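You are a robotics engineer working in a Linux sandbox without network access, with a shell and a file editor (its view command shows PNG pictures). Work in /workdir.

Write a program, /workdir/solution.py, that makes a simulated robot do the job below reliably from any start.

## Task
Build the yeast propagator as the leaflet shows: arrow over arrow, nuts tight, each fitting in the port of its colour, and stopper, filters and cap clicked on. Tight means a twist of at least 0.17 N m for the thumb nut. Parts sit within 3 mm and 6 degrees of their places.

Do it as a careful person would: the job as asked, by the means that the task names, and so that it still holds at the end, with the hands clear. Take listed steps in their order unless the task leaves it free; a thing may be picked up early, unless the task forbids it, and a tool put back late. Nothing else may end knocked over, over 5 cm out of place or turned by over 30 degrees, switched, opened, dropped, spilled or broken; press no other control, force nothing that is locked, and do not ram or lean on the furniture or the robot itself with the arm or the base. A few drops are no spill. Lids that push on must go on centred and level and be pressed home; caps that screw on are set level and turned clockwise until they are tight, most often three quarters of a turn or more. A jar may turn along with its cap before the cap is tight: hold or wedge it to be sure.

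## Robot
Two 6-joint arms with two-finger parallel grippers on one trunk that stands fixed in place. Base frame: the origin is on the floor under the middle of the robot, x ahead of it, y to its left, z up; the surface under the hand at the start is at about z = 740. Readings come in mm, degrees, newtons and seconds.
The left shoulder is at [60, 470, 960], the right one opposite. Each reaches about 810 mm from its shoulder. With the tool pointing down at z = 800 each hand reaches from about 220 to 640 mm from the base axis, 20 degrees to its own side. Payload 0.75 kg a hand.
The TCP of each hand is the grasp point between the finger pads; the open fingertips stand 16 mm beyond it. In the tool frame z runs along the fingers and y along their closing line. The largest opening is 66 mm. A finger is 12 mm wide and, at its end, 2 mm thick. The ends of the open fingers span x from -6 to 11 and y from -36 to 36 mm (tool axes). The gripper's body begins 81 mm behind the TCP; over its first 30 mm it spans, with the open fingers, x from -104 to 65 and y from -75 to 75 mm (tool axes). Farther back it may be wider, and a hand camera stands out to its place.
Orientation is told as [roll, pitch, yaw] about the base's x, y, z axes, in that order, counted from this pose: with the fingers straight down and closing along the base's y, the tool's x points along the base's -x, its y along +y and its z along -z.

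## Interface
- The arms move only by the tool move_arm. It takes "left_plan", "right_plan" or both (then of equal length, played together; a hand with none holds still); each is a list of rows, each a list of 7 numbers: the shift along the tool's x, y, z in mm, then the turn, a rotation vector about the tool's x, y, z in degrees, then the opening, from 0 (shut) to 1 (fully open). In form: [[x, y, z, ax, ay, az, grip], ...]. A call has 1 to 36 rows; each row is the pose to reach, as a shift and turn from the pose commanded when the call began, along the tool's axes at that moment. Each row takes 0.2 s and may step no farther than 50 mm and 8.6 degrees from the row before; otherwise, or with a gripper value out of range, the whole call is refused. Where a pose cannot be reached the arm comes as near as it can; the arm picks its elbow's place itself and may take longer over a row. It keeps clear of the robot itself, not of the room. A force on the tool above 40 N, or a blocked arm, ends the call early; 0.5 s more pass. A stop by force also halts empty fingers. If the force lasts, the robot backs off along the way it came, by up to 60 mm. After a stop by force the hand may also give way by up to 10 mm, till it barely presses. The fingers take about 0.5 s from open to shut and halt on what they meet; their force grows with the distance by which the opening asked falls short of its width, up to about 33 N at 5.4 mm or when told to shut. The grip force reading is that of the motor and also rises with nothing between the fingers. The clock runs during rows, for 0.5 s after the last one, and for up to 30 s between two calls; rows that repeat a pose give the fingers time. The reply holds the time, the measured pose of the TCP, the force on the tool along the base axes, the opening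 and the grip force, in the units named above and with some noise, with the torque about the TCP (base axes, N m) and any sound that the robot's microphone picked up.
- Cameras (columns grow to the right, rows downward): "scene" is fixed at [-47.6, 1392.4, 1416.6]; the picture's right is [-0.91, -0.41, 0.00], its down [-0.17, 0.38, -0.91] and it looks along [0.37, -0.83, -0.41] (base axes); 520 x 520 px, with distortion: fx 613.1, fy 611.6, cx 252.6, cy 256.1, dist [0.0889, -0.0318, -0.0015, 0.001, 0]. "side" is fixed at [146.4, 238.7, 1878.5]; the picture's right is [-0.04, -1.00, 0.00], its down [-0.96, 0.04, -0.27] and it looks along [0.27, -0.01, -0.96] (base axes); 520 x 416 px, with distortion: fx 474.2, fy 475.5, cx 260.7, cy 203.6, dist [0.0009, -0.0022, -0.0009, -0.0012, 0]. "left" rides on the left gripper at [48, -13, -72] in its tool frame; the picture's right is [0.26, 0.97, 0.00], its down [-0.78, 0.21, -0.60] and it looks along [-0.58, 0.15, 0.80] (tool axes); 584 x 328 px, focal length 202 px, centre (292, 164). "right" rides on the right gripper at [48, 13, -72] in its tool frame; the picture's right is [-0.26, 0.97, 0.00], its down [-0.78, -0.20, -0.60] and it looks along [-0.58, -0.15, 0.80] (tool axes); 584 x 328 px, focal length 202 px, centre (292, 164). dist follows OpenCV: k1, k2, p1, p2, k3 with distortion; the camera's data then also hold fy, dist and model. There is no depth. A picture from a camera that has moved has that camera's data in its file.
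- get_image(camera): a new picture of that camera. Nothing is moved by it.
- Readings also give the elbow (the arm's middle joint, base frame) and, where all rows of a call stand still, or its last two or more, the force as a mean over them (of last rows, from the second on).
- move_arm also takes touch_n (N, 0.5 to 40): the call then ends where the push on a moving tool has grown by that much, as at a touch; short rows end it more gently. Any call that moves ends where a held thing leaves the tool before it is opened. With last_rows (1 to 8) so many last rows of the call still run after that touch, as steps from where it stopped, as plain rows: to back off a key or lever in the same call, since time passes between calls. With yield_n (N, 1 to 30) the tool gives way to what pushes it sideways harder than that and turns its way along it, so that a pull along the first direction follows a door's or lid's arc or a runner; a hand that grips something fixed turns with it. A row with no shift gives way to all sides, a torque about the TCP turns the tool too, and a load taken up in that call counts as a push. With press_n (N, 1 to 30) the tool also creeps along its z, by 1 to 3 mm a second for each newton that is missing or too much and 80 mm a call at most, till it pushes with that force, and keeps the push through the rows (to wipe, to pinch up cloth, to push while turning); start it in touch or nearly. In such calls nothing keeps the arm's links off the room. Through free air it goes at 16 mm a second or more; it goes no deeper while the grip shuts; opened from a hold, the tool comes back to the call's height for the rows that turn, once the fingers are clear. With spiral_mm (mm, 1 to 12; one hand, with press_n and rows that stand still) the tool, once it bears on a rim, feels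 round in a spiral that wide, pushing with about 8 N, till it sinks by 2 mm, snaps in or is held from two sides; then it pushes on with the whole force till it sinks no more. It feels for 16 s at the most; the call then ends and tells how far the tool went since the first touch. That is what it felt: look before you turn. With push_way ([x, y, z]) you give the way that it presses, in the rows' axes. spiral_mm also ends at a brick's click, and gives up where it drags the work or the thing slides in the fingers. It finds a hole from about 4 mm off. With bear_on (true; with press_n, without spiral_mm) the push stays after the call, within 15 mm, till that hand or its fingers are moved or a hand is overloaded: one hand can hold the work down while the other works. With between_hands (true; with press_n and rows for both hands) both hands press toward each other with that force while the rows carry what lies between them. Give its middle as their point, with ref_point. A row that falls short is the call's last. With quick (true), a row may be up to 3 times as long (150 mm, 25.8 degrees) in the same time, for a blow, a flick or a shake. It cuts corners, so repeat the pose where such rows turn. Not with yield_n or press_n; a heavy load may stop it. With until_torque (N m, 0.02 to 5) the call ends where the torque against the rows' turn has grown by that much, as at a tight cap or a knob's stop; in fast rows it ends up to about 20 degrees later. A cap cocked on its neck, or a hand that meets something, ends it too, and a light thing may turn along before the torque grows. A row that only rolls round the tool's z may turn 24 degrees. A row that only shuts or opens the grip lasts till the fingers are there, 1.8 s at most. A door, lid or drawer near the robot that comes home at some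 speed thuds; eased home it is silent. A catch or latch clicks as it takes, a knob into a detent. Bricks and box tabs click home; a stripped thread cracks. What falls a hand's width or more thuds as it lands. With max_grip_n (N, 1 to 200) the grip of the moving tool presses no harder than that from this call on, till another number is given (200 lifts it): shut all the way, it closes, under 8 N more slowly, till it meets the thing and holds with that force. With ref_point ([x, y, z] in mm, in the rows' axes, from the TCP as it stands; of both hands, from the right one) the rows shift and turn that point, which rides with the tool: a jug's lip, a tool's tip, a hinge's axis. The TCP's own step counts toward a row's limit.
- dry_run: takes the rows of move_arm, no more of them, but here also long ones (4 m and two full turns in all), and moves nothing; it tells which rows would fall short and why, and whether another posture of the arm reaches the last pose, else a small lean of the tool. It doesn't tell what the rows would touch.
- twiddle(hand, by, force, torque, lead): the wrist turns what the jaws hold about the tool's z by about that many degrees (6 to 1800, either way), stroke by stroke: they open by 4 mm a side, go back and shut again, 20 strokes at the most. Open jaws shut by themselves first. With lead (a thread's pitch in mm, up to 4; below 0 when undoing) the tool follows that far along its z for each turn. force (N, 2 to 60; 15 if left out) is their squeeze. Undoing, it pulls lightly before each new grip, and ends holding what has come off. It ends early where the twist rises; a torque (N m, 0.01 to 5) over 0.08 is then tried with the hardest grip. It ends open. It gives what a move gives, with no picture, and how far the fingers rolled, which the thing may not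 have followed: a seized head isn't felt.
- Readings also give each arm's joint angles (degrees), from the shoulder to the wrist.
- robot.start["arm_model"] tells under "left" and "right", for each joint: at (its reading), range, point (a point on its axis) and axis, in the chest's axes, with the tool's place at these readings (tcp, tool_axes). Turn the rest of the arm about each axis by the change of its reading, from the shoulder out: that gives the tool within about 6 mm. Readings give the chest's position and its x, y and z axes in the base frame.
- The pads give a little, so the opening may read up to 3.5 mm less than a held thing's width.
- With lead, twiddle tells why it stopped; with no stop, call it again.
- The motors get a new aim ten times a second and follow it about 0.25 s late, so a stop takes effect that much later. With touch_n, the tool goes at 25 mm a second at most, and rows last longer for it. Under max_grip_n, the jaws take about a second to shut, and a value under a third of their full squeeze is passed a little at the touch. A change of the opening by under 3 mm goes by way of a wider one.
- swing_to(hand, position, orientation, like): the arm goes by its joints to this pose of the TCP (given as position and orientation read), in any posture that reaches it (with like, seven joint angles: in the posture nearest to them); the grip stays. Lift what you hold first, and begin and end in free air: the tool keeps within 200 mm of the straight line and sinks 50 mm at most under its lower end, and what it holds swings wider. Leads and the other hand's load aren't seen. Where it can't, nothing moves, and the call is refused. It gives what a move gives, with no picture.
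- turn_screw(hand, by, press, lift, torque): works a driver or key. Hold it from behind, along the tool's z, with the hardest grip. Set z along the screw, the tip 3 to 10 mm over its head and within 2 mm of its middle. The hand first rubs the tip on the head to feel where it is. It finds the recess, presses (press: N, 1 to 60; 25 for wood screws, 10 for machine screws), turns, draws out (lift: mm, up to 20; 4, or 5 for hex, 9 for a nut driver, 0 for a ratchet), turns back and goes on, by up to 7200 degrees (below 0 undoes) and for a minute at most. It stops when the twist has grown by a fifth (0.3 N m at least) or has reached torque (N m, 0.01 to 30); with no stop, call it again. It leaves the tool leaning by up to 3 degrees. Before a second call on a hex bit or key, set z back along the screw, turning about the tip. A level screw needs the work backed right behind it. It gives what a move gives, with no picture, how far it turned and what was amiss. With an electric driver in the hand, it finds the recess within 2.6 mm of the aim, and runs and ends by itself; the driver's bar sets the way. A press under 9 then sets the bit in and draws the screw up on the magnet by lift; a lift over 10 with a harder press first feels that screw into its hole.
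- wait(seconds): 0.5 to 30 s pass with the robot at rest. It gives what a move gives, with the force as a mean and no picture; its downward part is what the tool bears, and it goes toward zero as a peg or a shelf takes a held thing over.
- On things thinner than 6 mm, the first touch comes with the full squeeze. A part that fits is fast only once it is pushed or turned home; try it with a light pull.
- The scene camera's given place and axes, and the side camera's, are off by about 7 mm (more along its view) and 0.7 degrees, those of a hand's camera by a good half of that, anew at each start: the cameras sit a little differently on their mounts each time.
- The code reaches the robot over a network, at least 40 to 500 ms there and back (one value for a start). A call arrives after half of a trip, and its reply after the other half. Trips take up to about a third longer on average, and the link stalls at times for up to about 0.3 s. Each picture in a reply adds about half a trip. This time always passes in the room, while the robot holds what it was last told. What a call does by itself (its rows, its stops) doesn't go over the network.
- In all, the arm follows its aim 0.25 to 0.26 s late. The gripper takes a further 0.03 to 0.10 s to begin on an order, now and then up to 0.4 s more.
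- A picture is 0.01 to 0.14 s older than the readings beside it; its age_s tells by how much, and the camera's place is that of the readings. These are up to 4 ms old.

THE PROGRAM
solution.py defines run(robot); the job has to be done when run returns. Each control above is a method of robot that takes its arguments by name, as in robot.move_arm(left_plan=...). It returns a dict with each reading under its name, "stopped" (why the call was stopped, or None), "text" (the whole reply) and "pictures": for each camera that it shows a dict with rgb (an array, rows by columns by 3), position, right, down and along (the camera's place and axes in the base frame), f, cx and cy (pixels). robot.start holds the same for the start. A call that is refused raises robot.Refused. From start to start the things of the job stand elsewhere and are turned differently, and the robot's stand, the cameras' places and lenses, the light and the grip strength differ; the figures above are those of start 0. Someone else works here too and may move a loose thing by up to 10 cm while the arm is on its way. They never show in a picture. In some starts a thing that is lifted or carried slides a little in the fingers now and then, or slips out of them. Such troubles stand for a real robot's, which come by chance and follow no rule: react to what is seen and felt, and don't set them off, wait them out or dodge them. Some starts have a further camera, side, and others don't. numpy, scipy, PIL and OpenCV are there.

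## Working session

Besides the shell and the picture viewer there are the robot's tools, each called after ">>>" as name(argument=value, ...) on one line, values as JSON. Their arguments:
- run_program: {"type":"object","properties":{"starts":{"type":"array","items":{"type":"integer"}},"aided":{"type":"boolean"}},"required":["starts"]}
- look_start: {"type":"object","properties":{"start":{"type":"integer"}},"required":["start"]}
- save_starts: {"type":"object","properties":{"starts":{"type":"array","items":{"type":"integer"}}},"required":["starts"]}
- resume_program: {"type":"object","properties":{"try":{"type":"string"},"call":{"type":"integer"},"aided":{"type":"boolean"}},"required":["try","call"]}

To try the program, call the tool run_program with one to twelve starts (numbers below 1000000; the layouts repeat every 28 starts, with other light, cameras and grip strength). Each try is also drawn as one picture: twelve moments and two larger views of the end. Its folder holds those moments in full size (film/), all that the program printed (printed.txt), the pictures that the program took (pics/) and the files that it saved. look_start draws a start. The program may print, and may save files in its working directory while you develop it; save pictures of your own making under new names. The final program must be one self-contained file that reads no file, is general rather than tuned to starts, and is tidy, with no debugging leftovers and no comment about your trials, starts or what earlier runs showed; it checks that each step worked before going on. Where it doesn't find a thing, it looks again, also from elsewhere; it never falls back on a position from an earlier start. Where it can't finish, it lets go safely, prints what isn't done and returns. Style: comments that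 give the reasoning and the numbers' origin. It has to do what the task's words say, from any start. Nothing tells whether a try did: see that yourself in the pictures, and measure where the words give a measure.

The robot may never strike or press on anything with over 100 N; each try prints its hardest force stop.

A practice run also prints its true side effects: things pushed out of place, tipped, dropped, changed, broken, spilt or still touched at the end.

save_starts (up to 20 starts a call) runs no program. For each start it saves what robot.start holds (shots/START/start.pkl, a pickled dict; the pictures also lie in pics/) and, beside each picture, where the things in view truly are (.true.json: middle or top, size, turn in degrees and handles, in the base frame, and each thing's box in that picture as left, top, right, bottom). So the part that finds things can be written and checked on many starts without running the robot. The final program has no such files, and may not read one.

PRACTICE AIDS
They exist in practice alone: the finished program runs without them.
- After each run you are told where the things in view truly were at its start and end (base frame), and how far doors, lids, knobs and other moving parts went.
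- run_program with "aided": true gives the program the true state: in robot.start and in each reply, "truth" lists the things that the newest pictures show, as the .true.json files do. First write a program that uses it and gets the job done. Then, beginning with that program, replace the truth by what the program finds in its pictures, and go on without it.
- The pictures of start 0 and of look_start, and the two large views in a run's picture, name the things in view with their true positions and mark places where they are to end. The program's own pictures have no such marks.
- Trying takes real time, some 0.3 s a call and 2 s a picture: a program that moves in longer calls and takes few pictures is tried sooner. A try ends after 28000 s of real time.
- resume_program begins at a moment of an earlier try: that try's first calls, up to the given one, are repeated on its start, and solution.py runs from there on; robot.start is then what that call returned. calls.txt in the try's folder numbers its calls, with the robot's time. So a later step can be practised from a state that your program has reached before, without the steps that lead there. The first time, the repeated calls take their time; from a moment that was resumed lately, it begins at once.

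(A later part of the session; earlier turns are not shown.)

```bash
cd /workdir && cat src/h_hands.py src/i_job.py
```

```text
# ---------------------------------------------------------------------------- handling parts

class Hold:
    """A way to hold an upright part: at a height on its axis, or on its rim at a radius, with the
    fingertips reaching depth beyond that point. width is the part's thickness there."""

    def __init__(self, height, depth, width, tilts, radius=0.0, rolling=False):
        self.height, self.depth, self.width, self.tilts, self.radius = height, depth, width, tilts, radius
        self.opening = width + 12
        # On the pads' middle line, or for rolling on the axis of the last joint.
        self.point = np.array([0 if rolling else 3.5 - 0.07 * depth, 0, 16 - depth])

    def tool(self, heading, tilt, side=1):
        """The tool's pose in the part's axes."""
        return hand(self.height * Z, heading, tilt) @ pose(side * self.radius * Y - self.point)


STEEP = (0, 10, 18, 25, 32)
HOLDS = {
    VESSEL: Hold(102, 18, 7, (0, 10), radius=65.5), CAGE: Hold(66, 16, 8, (0, 8, 15)),
    IMPELLER: Hold(23, 6.5, 18, (0, 8, 15)), GASKET: Hold(9, 6, 12, (0, 10), radius=63),
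    PLATE: Hold(20, 10, 28, STEEP), NUT: Hold(17, 8, 25, STEEP), STOPPER: Hold(20, 6, 17.2, STEEP),
    EXHAUST_FILTER: Hold(21, 8, 38, STEEP), AIR_FILTER: Hold(21, 8, 30, STEEP), CAP: Hold(13, 7, 16.4, STEEP),
    PROBE: Hold(115, 11, 17.8, STEEP[1:]), PIPE: Hold(112, 9, 17.8, STEEP[1:]), CONDENSER: Hold(62, 12, 26.4, STEEP[1:])}
# For a handover the right hand holds a fitting's head low from the side, and the left takes the rest.
GIVING = {PROBE: Hold(106, 6, 17.8, (75, 71)), PIPE: Hold(107.5, 5, 17.8, (73, 70)), CONDENSER: Hold(34, 10, 26.4, (72, 65))}
TAKING = {PROBE: Hold(120, 6, 17.8, (28,)), PIPE: Hold(127.7, 4, 8, (28,)), CONDENSER: Hold(62, 12, 26.4, (28,))}
PERIODS = {PLATE: 360, CAGE: 90, IMPELLER: 60}      # the turn after which a part looks the same


class Hands(Rig):
    """Picks parts up and puts them down, guided by the cameras."""

    def cost(self, arm, T, lift, width, points):
        """How awkward it is to come down to a tool pose from lift above it."""
        top = shifted(T, lift * Z)
        if not (arm.reaches(T) and arm.reaches(top)):
            return np.inf
        gap = min(self.clearance(arm, shifted(T, h * Z), width, points) for h in (0, 25))
        (q, spare), (q_top, _) = arm.solve(T), arm.solve(top)
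        # A straight elbow or wrist makes the arm imprecise.
        return (abs(wrap(heading_of(T) - arm.azimuth(T[:3, 3]))) / 40 + max(0, 9 - gap) ** 2 / 6
                + max(0, 30 - spare) ** 2 / 50 + max(0, 20 - min(abs(q[4]), abs(q_top[4]))) / 3)

    def choose(self, arm, thing, hold, lift, seat=None, drop=0):
        """The best tool pose in the part's axes for lifting it, and for bringing it down to a seat."""
        points = self.obstacles(arm, skip=[thing])
        headings = np.arange(-180, 180, 10)
        period = PERIODS.get(thing.shape, 10)
        options = []
        for tilt, side in itertools.product(hold.tilts, (1, -1) if hold.radius else (1,)):
            tools = [hold.tool(heading, tilt, side) for heading in headings]
            costs = np.array([self.cost(arm, thing.pose @ T, lift, hold.opening, points) for T in tools])
            if seat is not None and np.isfinite(costs).any():
                there = np.array([self.cost(arm, seat @ T, drop, hold.width + 8, points) for T in tools])
                costs += np.min([np.roll(there, k // 10) for k in range(0, 360, period)], 0)
            penalty = abs(tilt - hold.tilts[0]) / 10
            options.append((costs.min() + penalty, tools[costs.argmin()]))
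            if min(o[0] for o in options) < penalty + 1:
                break
        log('choose', arm.side, thing.name, [o[0] for o in options])  # DEBUG
        return min(options, key=lambda o: o[0])

    def close(self, arm, thing, hold):
        """Shuts the fingers, and hangs the part on the tool if they have met it."""
        arm.grip(0, rest=4)
        log('closed', arm.side, thing.name, arm.width, self.reply[arm.side + '_grasp_force'], 'at', carry(inverse(arm.pose) @ thing.pose, hold.height * Z) - hold.point)  # DEBUG
        if not hold.width - 4.5 < arm.width < hold.width + 1.5:
            raise Trouble(f'the fingers closed to {arm.width} mm on the {thing.name}')
        # The pads turn the part's axis square to their closing line and centre it between them.
        local = inverse(arm.pose) @ thing.pose
        point = carry(local, hold.height * Z)
        local = pose(turn=X * np.arcsin(local[1, 2]) / RAD * np.sign(local[2, 2])) @ shifted(local, -point)
        point[1] = np.sign(point[1]) * hold.radius
        pads = arm.pose @ pose(hold.point)
        if thing.shape is VESSEL:   # it swings until its wall, 4 mm inside the flange, meets a fingertip
            local, point = spin(X, 10 * np.sign(point[1])) @ shifted(local, point - hold.point), hold.point
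        thing.attach(arm.tool, spread(), arm.pose @ shifted(local, point))
        rim = hold.radius > 0
        thing.doubt(thing.about(pads, (2 if rim else 0.3, 1, 1 if rim else 0.3, 0.7, 0.5 if rim else 0.15, 0.7)))
        thing.play = thing.about(pads, (3 if rim else 0.5, 5, 2 if rim else 0.5, 3, 0.5, 4))
        arm.held, arm.hold, arm.firm = thing, hold, arm.width

    def take(self, arm, thing, hold, tool, lift):
        """Grips a part at a tool pose in its axes, and lifts it."""
        arm.opening = hold.opening
        for height in (70, 25):
            above = shifted(thing.pose @ tool, height * Z)
            self.travel(arm, above if arm.reaches(above) else self.raised(arm, above, above[2, 3]))
            if self.look([arm], thing) < MATCH:
                self.lose(thing.parent or thing)
                raise Trouble(f'the {thing.name} is not where it was')
        arm.settle(thing.pose @ tool, 1.2, 1.2)
        self.close(arm, thing, hold)
        arm.move(shifted(arm.pose, lift * Z), 15)
        self.look([arm], thing)

    def hand_over(self, thing):
        """Passes a fitting from the right hand to the left. They face each other, since their bodies
        would meet in any other pose."""
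        left, right, hold = self.left, self.right, TAKING[thing.shape]
        tool = inverse(thing.local)
        yaw = 90 - heading_of(tool)
        self.travel(right, pose((340, 0, TABLE + 50 + (76 if thing.shape is CONDENSER else 0)), Z * yaw) @ tool)
        self.look([right], thing)
        tool = hold.tool(heading_of(inverse(thing.local)) + 180, hold.tilts[0])
        left.opening, points = hold.opening, self.obstacles(left, skip=[thing])
        for _ in range(6):      # leaves the right fingers room, as far as the head's length allows
            if self.clearance(left, thing.pose @ tool, hold.width, points) < 0.5:
                tool = shifted(tool, 0.5 * Z)
        for back in (50, 18):
            self.travel(left, thing.pose @ tool @ pose(-back * Z))
            self.look(self.both, thing)
        left.settle(thing.pose @ tool, 1.0, 0.8)
        self.look(self.both, thing)
        self.close(left, thing, hold)
        right.held = None
        right.grip(hold.opening + 6)
        right.move(right.pose @ pose(-50 * Z), 20)
        self.look(self.both, thing)

    def watch(self, height):
        """Points the right camera at the stand from the side, to see a height above the table."""
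        arm, centre = self.right, self.stand.pose[:3, 3]
        azimuth = arm.azimuth(centre)
        for away in range(160, 330, 10):
            T = hand(centre - polar(away, azimuth) + (height + 45) * Z, azimuth + 10, 50)
            if arm.reaches(T) and self.clearance(arm, T, OPEN, self.obstacles(arm)) > 40:
                break
        log('watch', away)  # DEBUG
        arm.opening = OPEN
        self.travel(arm, T)

    def turned_seat(self, arm, parent, local, drop):
        """Of the poses in which the held part looks the same on its seat, the handiest."""
        thing, points = arm.held, self.obstacles(arm)
        seats = [local @ spin(Z, yaw) for yaw in range(0, 360, PERIODS.get(thing.shape, 10))]
        costs = [self.cost(arm, parent.pose @ seat @ inverse(thing.local), drop, arm.width + 8, points) for seat in seats]
        log('seat', thing.name, min(costs))  # DEBUG
        return seats[np.argmin(costs)]

    @staticmethod
    def over(arm, parent, seat, height):
        """The tool's pose that holds its part at a height over a seat."""
        return parent.pose @ shifted(seat, height * Z) @ inverse(arm.held.local)

    @staticmethod
    def offset(thing, parent, seat):
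        """A part's pose relative to its seat."""
        return inverse(parent.pose @ seat) @ thing.pose

    def report(self, thing, parent, seat):  # DEBUG
        T = self.offset(thing, parent, seat); e = thing.effect(thing.pose[:3, 3]) - parent.effect(thing.pose[:3, 3])  # DEBUG
        log('OFFSET', thing.name, T[:3, 3], turn_of(T), 'sd', np.sqrt(np.diag(e @ self.world.cov @ e.T)), 'w', self.left.width)  # DEBUG

    def let_go(self, arm, parent, back):
        thing = arm.held
        arm.grip(arm.hold.width + 9, rest=2)
        thing.attach(parent, spread(1, 1, 1, 1))
        arm.held = None
        arm.move(shifted(arm.pose, back * Z), 15)

    def recover(self):
        """After a trouble: notes what has slipped, and lifts the hands straight up out of the way."""
        self.call('wait', seconds=0.5)
        for arm in self.both:
            if arm.held and arm.width < arm.firm - 4:
                self.lose(arm.held)
                arm.held = None
            if not arm.held and not arm.opening:
                arm.grip(min(arm.width + 12, OPEN))
            start, points, path = arm.pose, self.obstacles(arm), []
            for height in range(10, 140, 15):
                path.append(self.raised(arm, start, start[2, 3] + height))
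                if path[-1][2, 3] > TABLE + 150 and self.clearance(arm, path[-1], arm.width, points, arm.held) > 20:
                    break
            arm.follow(path, learn=False)

    def persist(self, action, *arguments):
        """Does an action, and after a trouble goes on from the state that it has left."""
        for tries_left in (4, 3, 2, 1, 0):
            try:
                return action(*arguments)
            except (Trouble, self.robot.Refused) as trouble:
                log('TROUBLE', repr(trouble))  # DEBUG
                if not tries_left:
                    raise
                print(f'{trouble}; trying again')
                self.recover()

    def free_spot(self, thing):
        """A place on the table, clear of other things, that both hands reach."""
        points = np.vstack([carry(t.pose, t.shape.skin) for t in self.world.things if t is not thing])
        spots = np.mgrid[290:400:15, -30:170:15, TABLE:TABLE + 1].reshape(3, -1).T
        gaps = np.array([norm(points[:, :2] - spot[:2], axis=1).min() for spot in spots])
        far = np.max([norm(spots - self.left.shoulder, axis=1), norm(spots - self.right.shoulder, axis=1) - 60], 0)
        return pose(spots[(gaps.clip(0, 65) - far / 5).argmax()])

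    def set_down(self, arm):
        """Stands the held part on the table where both hands reach it."""
        thing, table = arm.held, Frame(World(), None, np.eye(4), spread())
        seat = self.turned_seat(arm, table, self.free_spot(thing), 45)
        self.travel(arm, self.over(arm, table, seat, 25))
        self.look([arm], thing)
        arm.come_down(self.over(arm, table, seat, 6))
        arm.move(self.over(arm, table, seat, -1.5), 3, learn=False)
        self.let_go(arm, None, 45)
        thing.attach(None, spread(0, 1, 1, 0), placed(seat, (*thing.pose[:2, 3], TABLE)))
        thing.play = spread(0, 3, 4, 0)
        self.look([arm], thing)


# ---------------------------------------------------------------------------- the job

class Step:
    """A part's seat on another part. mouth is the height over the seat at which the two first meet.
    At early the fingers can go no deeper, and the part slides the rest. push is the force that
    sends it home, fit how far off the middle it may enter, and top the height from which it comes."""

    def __init__(self, name, onto, at, mouth, yaw=0.0, early=0.0, push=0.0, fit=0.5, clicks=False, top=None):
        self.name, self.onto, self.seat, self.mouth = name, onto, pose(at, yaw * Z), mouth
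        self.early, self.push, self.fit, self.clicks = early, push, fit, clicks
        self.drop = (top or mouth + 15) - early


# A nut slides 5.7 mm down its stud and meets the plate 6 turns (and mm) later. From there its
# twist rises by 0.01 N m a degree. The weakest grip slips at about 0.24 N m.
FREE_TURNS, SNUG, TIGHT, AMPLY_TIGHT = 5.5, 0.08, 0.17, 0.26
BODY = (Step('vessel', 'stand', 34 * Z, 11, fit=0.7, top=135),
        Step('baffle cage', 'stand', 39 * Z, 100, yaw=45, fit=1.0),
        Step('impeller 1', 'baffle cage', 12 * Z, 66, yaw=-15, early=16),
        Step('impeller 2', 'baffle cage', 40 * Z, 38, yaw=-15),
        Step('gasket', 'stand', 131 * Z, 12, early=4, fit=0.7),
        Step('head plate', 'stand', 143.8 * Z, 16.5))
NUTS = tuple(Step(f'nut {k + 1}', 'stand', stud + 154.3 * Z, 5.7, push=4) for k, stud in enumerate(STUDS))
FITTINGS = (Step('sample pipe', 'head plate', PORTS['yellow'] - 84 * Z, 98, push=10, fit=1.0),
            Step('air pipe', 'head plate', PORTS['white'] - 84 * Z, 98, push=10, fit=1.0),
            Step('stopper', 'head plate', PORTS['black'] + 3 * Z, 11, push=12, clicks=True),
            Step('temperature probe', 'head plate', PORTS['green'] - 81 * Z, 95, push=10),
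            Step('oxygen probe', 'head plate', PORTS['blue'] - 81 * Z, 95, push=10),
            Step('acidity probe', 'head plate', PORTS['red'] - 81 * Z, 95, push=10),
            Step('condenser', 'head plate', 6 * Z, 22, push=10),
            Step('cap', 'sample pipe', 120 * Z, 11, push=12, clicks=True),
            Step('air filter', 'air pipe', 120 * Z, 11, push=12, clicks=True),
            Step('exhaust filter', 'condenser', 72.4 * Z, 11, push=12, clicks=True))
ROLLING, SWINGING = Hold(16, 9, 25, (0,), rolling=True), Hold(17, 8, 25, (20, 30))


class Job(Hands):
    """The leaflet's steps, each with its checks."""

    def __init__(self, robot):
        super().__init__(robot)
        self.done = []
        self.turns = {step.name: 0.0 for step in NUTS}
        self.idle = {step.name: [] for step in NUTS}    # what the twist reads while a nut runs freely

    def fetch(self, step):
        """Takes a part with the left hand, or with the right one where the left can't get at it."""
        thing, left, right = self.parts[step.name], self.left, self.right
        hold, racked = HOLDS[thing.shape], thing.parent is self.parts['rack']
        lift = RACK_TOP + 12 - thing.local[2, 3] if racked else 45
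        seat = self.parts[step.onto].pose @ shifted(step.seat, step.early * Z)
        if norm(thing.middle - right.pose[:3, 3]) < 330 or thing.middle[1] < 100:
            self.park(right)
        cost, tool = self.choose(left, thing, hold, lift, seat, step.drop)
        if cost > 8:
            self.park(left)
            giving = GIVING.get(thing.shape, hold)
            other_cost, other_tool = self.choose(right, thing, giving, lift, None if racked else self.free_spot(thing), 45)
            if other_cost + 4 < cost:
                return self.take(right, thing, giving, other_tool, lift)
        if np.isinf(cost):
            raise Trouble(f'neither hand reaches the {thing.name}')
        self.take(left, thing, hold, tool, lift)

    def pass_on(self, thing):
        if thing.shape in GIVING:
            self.hand_over(thing)
        else:
            self.set_down(self.right)

    def check_both(self, thing, parent):
        """Has both cameras measure the held part against the one that it goes onto."""
        if self.look(self.both, thing, parent, self.stand) < MATCH:
            raise Trouble(f'the {thing.name} does not show in the fingers')

    def enter(self, step, seat):
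        """Brings the held part just over the mouth and dips it in. The arm stops within about half a
        millimetre, so a part may land on the rim; then it is lifted and tried a little aside."""
        arm, thing, parent = self.left, self.parts[step.name], self.parts[step.onto]
        self.travel(arm, self.over(arm, parent, seat, step.mouth + 25))
        self.watch(max(150, (parent.pose @ seat)[2, 3] + step.mouth + 10 - TABLE))
        self.check_both(thing, parent)
        for touches in range(20):
            if touches % 5 == 0:
                arm.come_down(self.over(arm, parent, seat, step.mouth + 6))
                self.check_both(thing, parent)
            aim = shifted(seat, polar(0.35 * max(touches - 1, 0) ** 0.5, 137.5 * touches))     # an even spiral
            arm.settle(self.over(arm, parent, aim, step.mouth + 2.5), step.fit, 1.5)
            before = self.offset(thing, parent, seat)  # DEBUG
            arm.hop(arm.solve(self.over(arm, parent, aim, step.mouth - 4))[0])
            log('PECK', thing.name, touches, (thing.pose - parent.pose @ seat)[:2, 3], self.offset(thing, parent, seat)[2, 3] - step.mouth, 'lean', lean(before), 'F', self.reply['left_wrist_force'][2])  # DEBUG
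            if self.offset(thing, parent, seat)[2, 3] < step.mouth - 2:
                return
        raise Trouble(f'the {thing.name} does not enter')

    def insert(self, step):
        """Lowers the held part onto its seat, presses it home and lets go."""
        arm, thing, parent = self.left, self.parts[step.name], self.parts[step.onto]
        seat = self.turned_seat(arm, parent, shifted(step.seat, step.early * Z), step.drop)
        seat = shifted(seat, -step.early * Z)
        self.enter(step, seat)
        arm.move(self.over(arm, parent, seat, step.early or -2), 8, learn=False)
        self.report(thing, parent, seat)  # DEBUG
        for force in (step.push, 1.6 * step.push, 2.3 * step.push) if step.push else ():
            clicked = 'click' in arm.press(force, thing.pose[:3, 3])['text']
            self.report(thing, parent, seat)  # DEBUG
            if clicked or thing.shape is NUT:
                break
        self.look(self.both, thing)  # DEBUG
        self.report(thing, parent, seat)  # DEBUG
        self.let_go(arm, parent, 40)
        thing.attach(parent, spread(0.5, 2, 1, 1.5), parent.pose @ seat)
        thing.play = spread(2, 3, 2, 5)
        share = self.look(self.both, thing)
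        self.report(thing, parent, seat)  # DEBUG
        off = self.offset(thing, parent, seat)
        if share < MATCH or norm(off[:3, 3]) > 3 or lean(off) > 4:
            log('DOUBT', thing.name)  # DEBUG
        thing.play = spread(1, 0, 1, 1)
        self.done.append(step.name)

    def mount(self, step):
        """Gets a part onto its seat, from wherever it is now."""
        thing = self.parts[step.name]
        for _ in range(8):
            lost = [t for t in (self.stand, thing.parent, thing) if isinstance(t, Thing) and t not in self.world.things]
            if step.name in self.done:
                return
            if lost:
                self.search(lost[0])
            elif thing is self.left.held:
                self.insert(step)
            elif thing is self.right.held:
                self.pass_on(thing)
            else:
                self.fetch(step)
            keep(self, step.name)  # DEBUG
        raise Trouble(f'the {thing.name} does not get to the left hand')

    # ------------------------------------------------------------------------ the nuts

    def stroke(self, nut):
        """Tool poses, 5 degrees apart, of the widest clockwise stroke round a nut."""
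        arm, points, runs = self.left, self.obstacles(self.left, skip=[nut]), []
        upright = placed(nut.parent.pose, nut.pose[:3, 3])
        middle = arm.azimuth(nut.middle) - turn_of(upright)[2]
        for hold, span in ((ROLLING, 150), (SWINGING, 80)):
            for tilt in hold.tilts:
                tools = [upright @ hold.tool(middle - k, tilt) for k in range(-span, span + 1, 5)]
                runs += [list(run) for fits, run in itertools.groupby(
                    tools, lambda T: arm.reaches(T, 18) and self.clearance(arm, T, hold.opening, points) > 3) if fits]
        if max(map(len, runs), default=0) < 8:
            raise Trouble(f'the hand has no room to turn {nut.name}')
        return max(runs, key=len)

    def reach_nut(self, nut):
        """Brings the open fingers round a nut, to the start of a stroke. Gives the stroke."""
        arm = self.left
        arm.opening = SWINGING.opening
        self.travel(arm, shifted(self.stroke(nut)[0], 25 * Z))
        if self.look([arm], nut, self.stand) < MATCH:
            raise Trouble(f'{nut.name} does not show on its stud')
        self.report(nut, self.stand, placed(nut.local, (*nut.local[:2, 3], 149)))  # DEBUG
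        tools = self.stroke(nut)
        arm.settle(tools[0], 1.0, 1.5)
        return tools

    def turn(self, path):
        """Turns the gripped nut along a path of the tool. Gives the twist that the wrist reads."""
        arm = self.left
        torque = arm.follow(path, learn=False, rest=2, quick=True)['left_wrist_torque']
        # Only the part about the tool's own axis is free of the large joints' friction.
        return np.dot(torque, arm.pose[:3, 2]) / arm.pose[2, 2]

    def run_down(self, step):
        """Spins a nut down its stud until it is half a turn short of the plate."""
        arm, nut = self.left, self.parts[step.name]
        self.park(self.right)
        tools, height = self.reach_nut(nut), nut.local[2, 3]
        skip = 4 if len(tools) > 40 else 3
        log('stroke', nut.name, len(tools) * 5, lean(tools[0]))  # DEBUG
        while (count := min(len(tools) - 1, round((FREE_TURNS - self.turns[nut.name]) * 72))) > 0:
            picks = np.linspace(0, count, count // skip + 2).round().astype(int)
            sunk = height - nut.local[2, 3]
            arm.grip(0)
            self.turns[nut.name] += count / 72
            nut.local = shifted(nut.local, -count / 72 * Z)
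            # The hand aims 1.5 mm low, since the thread only takes under a light push.
            self.idle[nut.name].append(self.turn([shifted(tools[k], -(sunk + k / 72 + 1.5) * Z) for k in picks[1:]]))
            arm.grip(SWINGING.opening, rest=2)
            if count == len(tools) - 1:
                arm.follow([shifted(tools[k], -(sunk + count / 72) * Z) for k in picks[-2::-1]], learn=False, quick=True)
        log('idle', np.array(self.idle[nut.name]))  # DEBUG
        arm.move(shifted(arm.pose, 25 * Z), 15)

    def tighten(self, step, wanted):
        """Turns a nut, a little at a time, until it resists with the wanted twist or the fingers keep
        slipping beyond the twist that counts as tight. Gives the angle that this took."""
        arm, nut = self.left, self.parts[step.name]
        tools, idle = self.reach_nut(nut), np.median(self.idle[nut.name])
        twists, pace = [], 3 if wanted < TIGHT else 2
        while True:
            arm.grip(0, rest=4)
            start = arm.pose - tools[0]
            for k in range(pace, len(tools), pace):
                twists.append(self.turn([tools[k]]) - idle)
                held = twists[-1] > wanted or sum(twist > TIGHT for twist in twists) >= 3
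                # Slipping fingers roll along the nut, and would drag the stand with them.
                if held or norm((arm.pose - tools[k] - start)[:2, 3]) > 3.5:
                    break
            arm.grip(SWINGING.opening, rest=2)
            if held or len(twists) * pace * 5 > 2500:
                break
            arm.follow(tools[k::-3] + tools[:1], learn=False, quick=True)
        log('TIGHTEN', nut.name, wanted, np.round(100 * np.array(twists)).astype(int))  # DEBUG
        arm.move(shifted(arm.pose, 25 * Z), 15)
        if not held:
            raise Trouble(f'{nut.name} does not get tight')
        return len(twists) * pace * 5

    def fasten(self):
        """Puts the nuts on and tightens them by turns, since one alone would lever the plate up."""
        for step in NUTS:
            self.persist(self.mount, step)
            if self.turns[step.name] < FREE_TURNS - 0.01:
                self.persist(self.run_down, step)
                keep(self, 'run down')  # DEBUG
        for wanted in (SNUG, AMPLY_TIGHT):
            for step in NUTS:
                self.persist(self.tighten, step, wanted)
        # One nut may take the load off another, so it goes round until none of them gives any more.
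        for _ in range(3):
            if max([self.persist(self.tighten, step, AMPLY_TIGHT) for step in NUTS]) <= 70:
                self.done.append('tightening')
                keep(self, 'tight')  # DEBUG
                return
        raise Trouble('the nuts do not stay tight')

    def build(self):
        for step in BODY:
            self.persist(self.mount, step)
        hidden = [self.parts[step.name] for step in BODY[1:4]]      # under the plate from now on
        self.world.things = [t for t in self.world.things if t not in hidden]
        if 'tightening' not in self.done:
            self.fasten()
        for step in FITTINGS:
            self.persist(self.mount, step)
        self.park(self.right)
        self.park(self.left)
```

```bash
cd /workdir && cat src/c_estimate.py src/d_eye.py
```

```text
# ---------------------------------------------------------------------------- the estimate

def spread(lean=0.0, yaw=0.0, across=0.0, along=0.0):
    """Standard deviations of a frame's turns and shifts, about and along its own axes."""
    return np.array([lean, lean, yaw, across, across, along], float)


def motions(T, point):
    """Turn and shift of a point, for a degree about and a mm along each axis of a pose."""
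    axes = T[:3, :3].T
    return np.block([[axes.T, np.zeros((3, 3))], [np.cross(axes, point - T[:3, 3]).T * RAD, axes.T]])


class World:
    """All frames, with one covariance over the six corrections that each of them may get."""

    def __init__(self):
        self.frames, self.things, self.arms = [], [], []
        self.cov = np.zeros((0, 0))

    def state(self):
        """All that fitting changes, so that a guess can be tried and taken back."""
        return self.cov.copy(), [dict(vars(frame)) for frame in self.frames]

    def restore(self, state):
        self.cov = state[0].copy()
        for frame, values in zip(self.frames, state[1]):
            vars(frame).update(values)

    def absorb(self, effect, information, pull):
        """Kalman step for a measurement of effect @ corrections, given by its normal equations."""
        link = self.cov @ effect.T
        gain = link @ np.linalg.inv(np.eye(6) + information @ effect @ link)
        self.cov -= gain @ information @ link.T
        self.cov = (self.cov + self.cov.T) / 2
        for frame, step in zip(self.frames, (gain @ pull).reshape(-1, 6)):
            frame.nudge(step)


class Frame:
    """An uncertain pose relative to a parent frame, or to the robot's base."""

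    def __init__(self, world, parent, local, sigma):
        self.world, self.parent, self.local = world, parent, local
        self.rows = slice(len(world.cov), len(world.cov) + 6)
        world.frames.append(self)
        world.cov = np.pad(world.cov, (0, 6))
        self.doubt(sigma)

    @property
    def pose(self):
        return self.local if self.parent is None else self.parent.pose @ self.local

    def doubt(self, sigma, keep=1.0):
        """Adds uncertainty, as six standard deviations or as what about() gives. keep is the share
        of the former error that lasts."""
        cov = self.world.cov
        cov[self.rows] *= keep
        cov[:, self.rows] *= keep
        root = np.diag(sigma) if np.ndim(sigma) == 1 else sigma
        cov[self.rows, self.rows] += root @ root.T

    def about(self, T, sigma):
        """Standard deviations about and along the axes of another pose, in this frame's terms."""
        T = inverse(self.pose) @ T
        return motions(T, np.zeros(3)) * sigma

    def attach(self, parent, sigma, at=None):
        """Hangs the frame on another parent, at a pose in the base frame or where it is."""
        at = self.pose if at is None else at
        self.parent = parent
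        self.local = at if parent is None else inverse(parent.pose) @ at
        self.doubt(sigma, keep=0)

    def nudge(self, step):
        self.local = self.local @ pose(step[3:], step[:3])

    def motions(self, point):
        """How a point that rides on this frame moves with each of the frame's corrections."""
        return motions(self.pose, point)

    def effect(self, point):
        """The same for all corrections in the world, through the chain of parents."""
        out = np.zeros((6, len(self.world.cov))) if self.parent is None else self.parent.effect(point)
        out[:, self.rows] = self.motions(point)
        return out


class Chain(Frame):
    """An arm from shoulder to tool. Its six corrections are the offsets of the joints' readings."""

    def __init__(self, world, parent, sigma):
        super().__init__(world, parent, np.eye(4), sigma)
        self.offsets = np.zeros(6)
        self.read(np.zeros(6))

    def read(self, q):
        self.q = q
        self.local, self.axes, self.points = forward(q + self.offsets)

    def nudge(self, step):
        self.offsets = self.offsets + step
        self.read(self.q)

    def motions(self, point):
        T = self.parent.pose
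        axes = self.axes @ T[:3, :3].T
        return np.vstack([axes.T, np.cross(axes, point - carry(T, self.points)).T * RAD])


class Thing(Frame):
    """A frame with a shape. Its play is how far it may have moved without the program's doing."""

    def __init__(self, world, name, shape, parent, local, sigma):
        super().__init__(world, parent, local, sigma)
        self.name, self.shape, self.play = name, shape, spread()

    @property
    def middle(self):
        return carry(self.pose, self.shape.middle)


# ---------------------------------------------------------------------------- pictures

class View:
    """One picture of a hand camera, with the readings of both arms at that moment."""
    STEP = 0.5      # px between the samples across an edge
    SAMPLES = np.random.default_rng(0).normal(size=(6, 700))

    def __init__(self, arm, picture):
        self.arm, self.world = arm, arm.world
        self.rgb, self.f = picture['rgb'], picture['f']
        self.centre = np.array([picture['cx'], picture['cy']]) - 0.5    # pixel 0 spans 0 to 1
        self.limits = np.array(self.rgb.shape[1::-1]) - 1
        self.readings = [(a, a.chain.q, a.width) for a in self.world.arms]

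    def recall(self):
        for arm, q, width in self.readings:
            arm.read(q, width)

    def balanced(self, blur=0.6):
        """The picture with its colour cast taken out, scaled so that the table's brightness is 1."""
        return cv2.GaussianBlur(self.rgb * self.arm.gains.astype(np.float32), (0, 0), blur)

    def image(self):
        return self.balanced()

    def pixels(self, points, camera):
        p = carry(inverse(camera), points)
        return p[..., :2] / np.maximum(p[..., 2:], 1e-3) * self.f + self.centre

    def shows(self, pixels, border=3):
        return ((pixels > border) & (pixels < self.limits - border)).all(-1)

    def unhidden(self, points, eye, things, own=None):
        """Which points neither a thing nor a gripper hides."""
        solids = [(t.shape, t.pose, -0.3 if t is own else 0.0) for t in things if t is own or not t.shape.clear]
        solids += [(shape, T, 1.2 if arm is self.arm else 3.0) for arm in self.world.arms
                   for shape, T in arm.gripper(arm.tool.pose, arm.width)]
        rays = points - eye
        lengths = norm(rays, axis=1)
        seen = np.ones(len(points), bool)
        for shape, T, margin in solids:
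            centre = carry(T, shape.middle) - eye
            along = (rays @ centre / lengths).clip(0, lengths)
            near = seen & (centre @ centre - 2 * along * (rays @ centre / lengths) + along ** 2
                           < (shape.size + 4) ** 2)
            if near.any():
                back = inverse(T)
                seen[near] = ~shape.hides(carry(back, eye), carry(back, points[near]), margin)
        return seen

    def edge_points(self, thing, T, camera):
        """For the thing at pose T: pixels of its visible edges, their normals, and how far each
        moves along its normal when the thing turns about its middle or shifts."""
        eye, middle = camera[:3, 3], carry(T, thing.shape.middle)
        gap = max(2.5 * norm(middle - eye) / self.f, thing.shape.size / 30)
        points, tangents, numbers = thing.shape.outline(carry(inverse(T), eye), gap)
        tangents = tangents @ T[:3, :3].T
        seen = self.shows(self.pixels(carry(T, points), camera))
        if seen.any() and thing.shape is not FINGERTIPS:
            former, thing.local = thing.local, thing.local @ inverse(thing.pose) @ T
            seen[seen] = self.unhidden(carry(T, points[seen]), eye, self.world.things, thing)
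            thing.local = former
        points, tangents = carry(T, points[seen]), tangents[seen]
        pixels = self.pixels(points, camera)
        slopes = np.stack([self.pixels(points + 0.1 * e, camera) - pixels for e in (X, Y, Z)], -1) * 10
        normals = np.einsum('nij,nj->ni', slopes, tangents)[:, ::-1] * (1, -1)
        normals /= norm(normals, axis=1, keepdims=True) + 1e-9
        shift = np.einsum('ni,nij->nj', normals, slopes)
        self.debug_points = points, numbers[seen]  # DEBUG
        return pixels, normals, np.hstack([np.cross(points - middle, shift) * RAD, shift])

    def edges_across(self, pixels, normals, reach, faint):
        """Along each normal: offsets, how surely an edge lies there (0 to 1), and its exact offset."""
        offsets = np.arange(-reach - 1, reach + 1.1, self.STEP)
        colours = 0
        for aside in (-1, 0, 1):
            p = (pixels + aside * normals[:, ::-1] * (1, -1))[:, None] + offsets[:, None] * normals[:, None]
            colours += cv2.remap(self.image, p.astype(np.float32), None, cv2.INTER_LINEAR,
                                 borderMode=cv2.BORDER_REPLICATE) / 3
        change = colours[:, 3:] - colours[:, :-3]
        grey = change.mean(-1, keepdims=True)
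        # Shading changes the brightness and hardly the hue, so a change of hue counts more.
        slope = np.sqrt(grey[..., 0] ** 2 + 3 * ((change - grey) ** 2).sum(-1))
        before, here, after = slope[:, :-2], slope[:, 1:-1], slope[:, 2:]
        offsets = offsets[1:-4] + 1.5 * self.STEP
        contrast = here / (colours[:, 2:-3].mean(-1) + 0.3)
        sure = np.where((here > before) & (here >= after), contrast ** 2 / (contrast ** 2 + faint ** 2), 0)
        exact = offsets + self.STEP * np.clip((before - after) / (2 * (before + after) - 4 * here - 1e-9), -1, 1)
        return offsets, sure.astype(np.float32), exact, contrast

    def best_guess(self, pixels, normals, moves, cov, faint):
        """Tries poses all over the uncertainty, since the nearest edges may be the wrong ones."""
        values, vectors = np.linalg.eigh(cov)
        root = vectors * np.sqrt(values.clip(0))
        moves = moves @ root
        sigma = np.percentile(norm(moves, axis=1), 90)
        if sigma < 0.5:
            return np.zeros(6)
        offsets, sure, _, _ = self.edges_across(pixels, normals, min(3 * sigma + 2, 40) // 1, faint)
        best, width = np.zeros(6), 1.4
        rows = np.arange(len(pixels))[:, None]
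        while width * sigma > 0.4:
            blur = max(0.6, 0.2 * width * sigma) / self.STEP
            near = (cv2.GaussianBlur(sure, (0, 1), blur) * blur * 2.5).clip(0, 1)
            tries = best[:, None] + width * self.SAMPLES
            columns = np.rint((moves @ tries - offsets[0]) / self.STEP).astype(int)
            score = near[rows, columns.clip(0, len(offsets) - 1)].mean(0) - 0.004 * (tries ** 2).sum(0)
            best, width = tries[:, score.argmax()], width * 0.35
        return root @ best

    def match(self, thing):
        """Fits a thing's edges. Gives the share of them that were found and the measurement for
        the estimate, or None where too little of the thing is in view."""
        camera, start, middle = self.arm.camera.pose, thing.pose, thing.middle
        effect = thing.effect(middle) - self.arm.camera.effect(middle)
        cov = effect @ self.world.cov @ effect.T
        step = np.zeros(6)
        faint = 0.02 if thing.shape.clear else 0.035    # the contrast of an edge that counts half
        for tolerance in (None, 1.2, 0.8):
            T = pose(middle + step[3:], step[:3]) @ shifted(start, -middle)
            pixels, normals, moves = self.edge_points(thing, T, camera)
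            if len(pixels) < 12:
                return None
            if tolerance is None:
                step = self.best_guess(pixels, normals, moves, cov, faint)
                continue
            _, sure, exact, contrast = self.edges_across(pixels, normals, 3, faint)
            pick = (np.sqrt(contrast) * (sure > 0) * np.exp(-0.5 * (exact / tolerance) ** 2)).argmax(1)
            sure, found = (a[np.arange(len(pick)), pick] for a in (sure, exact))
            found = found + moves @ step
            # Neighbouring points share their errors, so a thing counts as 40 points of 0.35 px at most.
            worth = min(0.5, 40 / len(pixels)) / 0.35 ** 2
            for _ in range(4):
                miss = found - moves @ step
                weights = sure / (1 + (miss / (0.6 * tolerance)) ** 2) ** 2
                information, pull = worth * (moves.T * weights) @ moves, worth * moves.T @ (weights * found)
                step = np.linalg.solve(np.eye(6) + cov @ information, cov @ pull)
        self.last = thing, pixels, miss, sure, moves, step  # DEBUG
        return np.mean(sure * (abs(miss) < 1.0)), effect, information, pull

    def fit(self, thing):
        """Lets the estimate learn from a thing's edges if they match, and gives their share."""
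        found = self.match(thing)
        if found is not None and found[0] > MATCH:
            self.world.absorb(*found[1:])
        return found and found[0]

    def nearness(self, thing):
        """How large a thing is in the picture; 0 if it is too far or behind the camera."""
        camera, size = self.arm.camera.pose, thing.shape.size
        ray = thing.middle - camera[:3, 3]
        return size / norm(ray) * (len(thing.shape.edges) > 0 and norm(ray) < 420 + size and ray @ camera[:3, 2] > -size)


def track(views, thing, wary):
    """Fits a thing to pictures of one moment, and gives the mean share of its edges that match. If
    one is wary of it, and it matches clearly better elsewhere within its play, it has moved."""
    def attempt(order):
        shares = {view.arm.tool: view.fit(thing) for view in order}
        shares = {tool: share for tool, share in shares.items() if share is not None}
        # The camera of the hand that holds it sees at once whether it has slid.
        return shares and (np.mean(list(shares.values())), shares.get(thing.parent), world.state())

    world = thing.world
    thing.doubt(thing.play * wary / 10)
    start = world.state()
    if not (first := attempt(views)):
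        return None
    share, in_hand, state = first
    if wary and (in_hand or share) < 0.65:
        needed = max(share + 0.12, 0.5)
        for order in itertools.permutations(views):
            world.restore(start)
            thing.doubt(thing.play)
            before = thing.pose  # DEBUG
            if (moved := attempt(order)) and moved[0] > needed:
                log('moved', thing.name, share, moved[0], (thing.pose - before)[:3, 3], turn_of(thing.pose @ inverse(before)))  # DEBUG
                needed = share = moved[0]
                state = moved[2]
        world.restore(state)
    return share


def study(views, wary=()):
    """Fits all things in view, the largest first. Gives the shares of their edges that match."""
    near = {thing: [view for view in views if view.nearness(thing)] for thing in views[0].world.things}
    order = sorted(near, key=lambda thing: -max(view.nearness(thing) for view in views))
    shares = {thing: track(near[thing], thing, thing in wary) for thing in order}
    return {thing: share for thing, share in shares.items() if share is not None}


MATCH = 0.42    # share of a thing's edges that must be found; on the bare table it is about 0.1


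# ---------------------------------------------------------------------------- an arm's readings

class Limb:
    """Where an arm truly is: its readings, corrected by what the pictures have taught."""
    SLACK = spread(0.06, 0.06, 0.3, 0.3)    # what joint offsets and camera mount leave unexplained

    def __init__(self, world, side, start):
        self.world, self.side = world, side
        sign = 1 if side == 'left' else -1
        self.signs = np.array([-sign, 1, 0, 1, -sign, 1, -sign])    # of the seven joint readings
        self.shoulder = np.array(start['chest position']).round() + start['arm_model'][side]['point'][1]
        self.base = Frame(world, None, pose(self.shoulder), spread(0.1, 0.1, 2, 2))
        self.chain = Chain(world, self.base, (1.5, 1.5, 1.5, 4, 4, 5))
        self.tool = Frame(world, self.chain, np.eye(4), self.SLACK)
        # The camera's given place, less a small offset of its own, is a reading of the tool's pose.
        read, seen = self.reading(start), self.camera_reading(start['pictures'][side])
        self.mount = placed(inverse(read) @ seen, (48.35, -12.8 * sign, -72.4))
        self.camera_offset = (seen - read @ self.mount)[:3, 3]
        self.camera = Frame(world, self.tool, self.mount, spread(0.4, 0.4, 2.5, 6))
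        self.tips = Thing(world, 'fingertips', FINGERTIPS, self.tool, np.eye(4), spread(0.05, 0.05, 0.1, 0.2))
        self.gains = np.ones(3)
        self.note(start)
        world.arms.append(self)

    def reading(self, reply):
        T = pose(reply[self.side + '_position'])
        T[:3, :3] = Rotation.from_euler('xyz', reply[self.side + '_orientation'], degrees=True).as_matrix()
        return T @ DOWN

    @staticmethod
    def camera_reading(picture):
        u, _, v = np.linalg.svd(np.transpose([picture['right'], picture['down'], picture['along']]))
        T = pose(picture['position'])
        T[:3, :3] = u @ v
        return T

    def joints(self, reading, roll):
        return backward(shifted(reading, -self.shoulder), roll)[0]

    def note(self, reply):
        roll = reply[self.side + '_joint angles'][4] * self.signs[4]
        self.read(self.joints(self.reading(reply), roll), reply[self.side + '_grip_width'])

    def read(self, q, width):
        """Takes new readings. What was learnt about the slack fades as the joints turn."""
        keep = np.exp(-max(0, norm(q - self.chain.q) - 0.1) / 25)
        self.tool.local = pose(keep * self.tool.local[:3, 3], keep * turn_of(self.tool.local))
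        self.tool.doubt(self.SLACK * np.sqrt(1 - keep ** 2), keep)
        self.chain.read(q)
        self.width = width

    def view(self, picture):
        reading = shifted(self.camera_reading(picture), -self.camera_offset) @ inverse(self.mount)
        self.read(self.joints(reading, self.chain.q[3]), self.width)
        return View(self, picture)

    @staticmethod
    def gripper(T, width):
        """The gripper's solids at tool pose T."""
        return [(PALM, T)] + [(FINGERS[s], T @ pose(s * width / 2 * Y)) for s in FINGERS]
```

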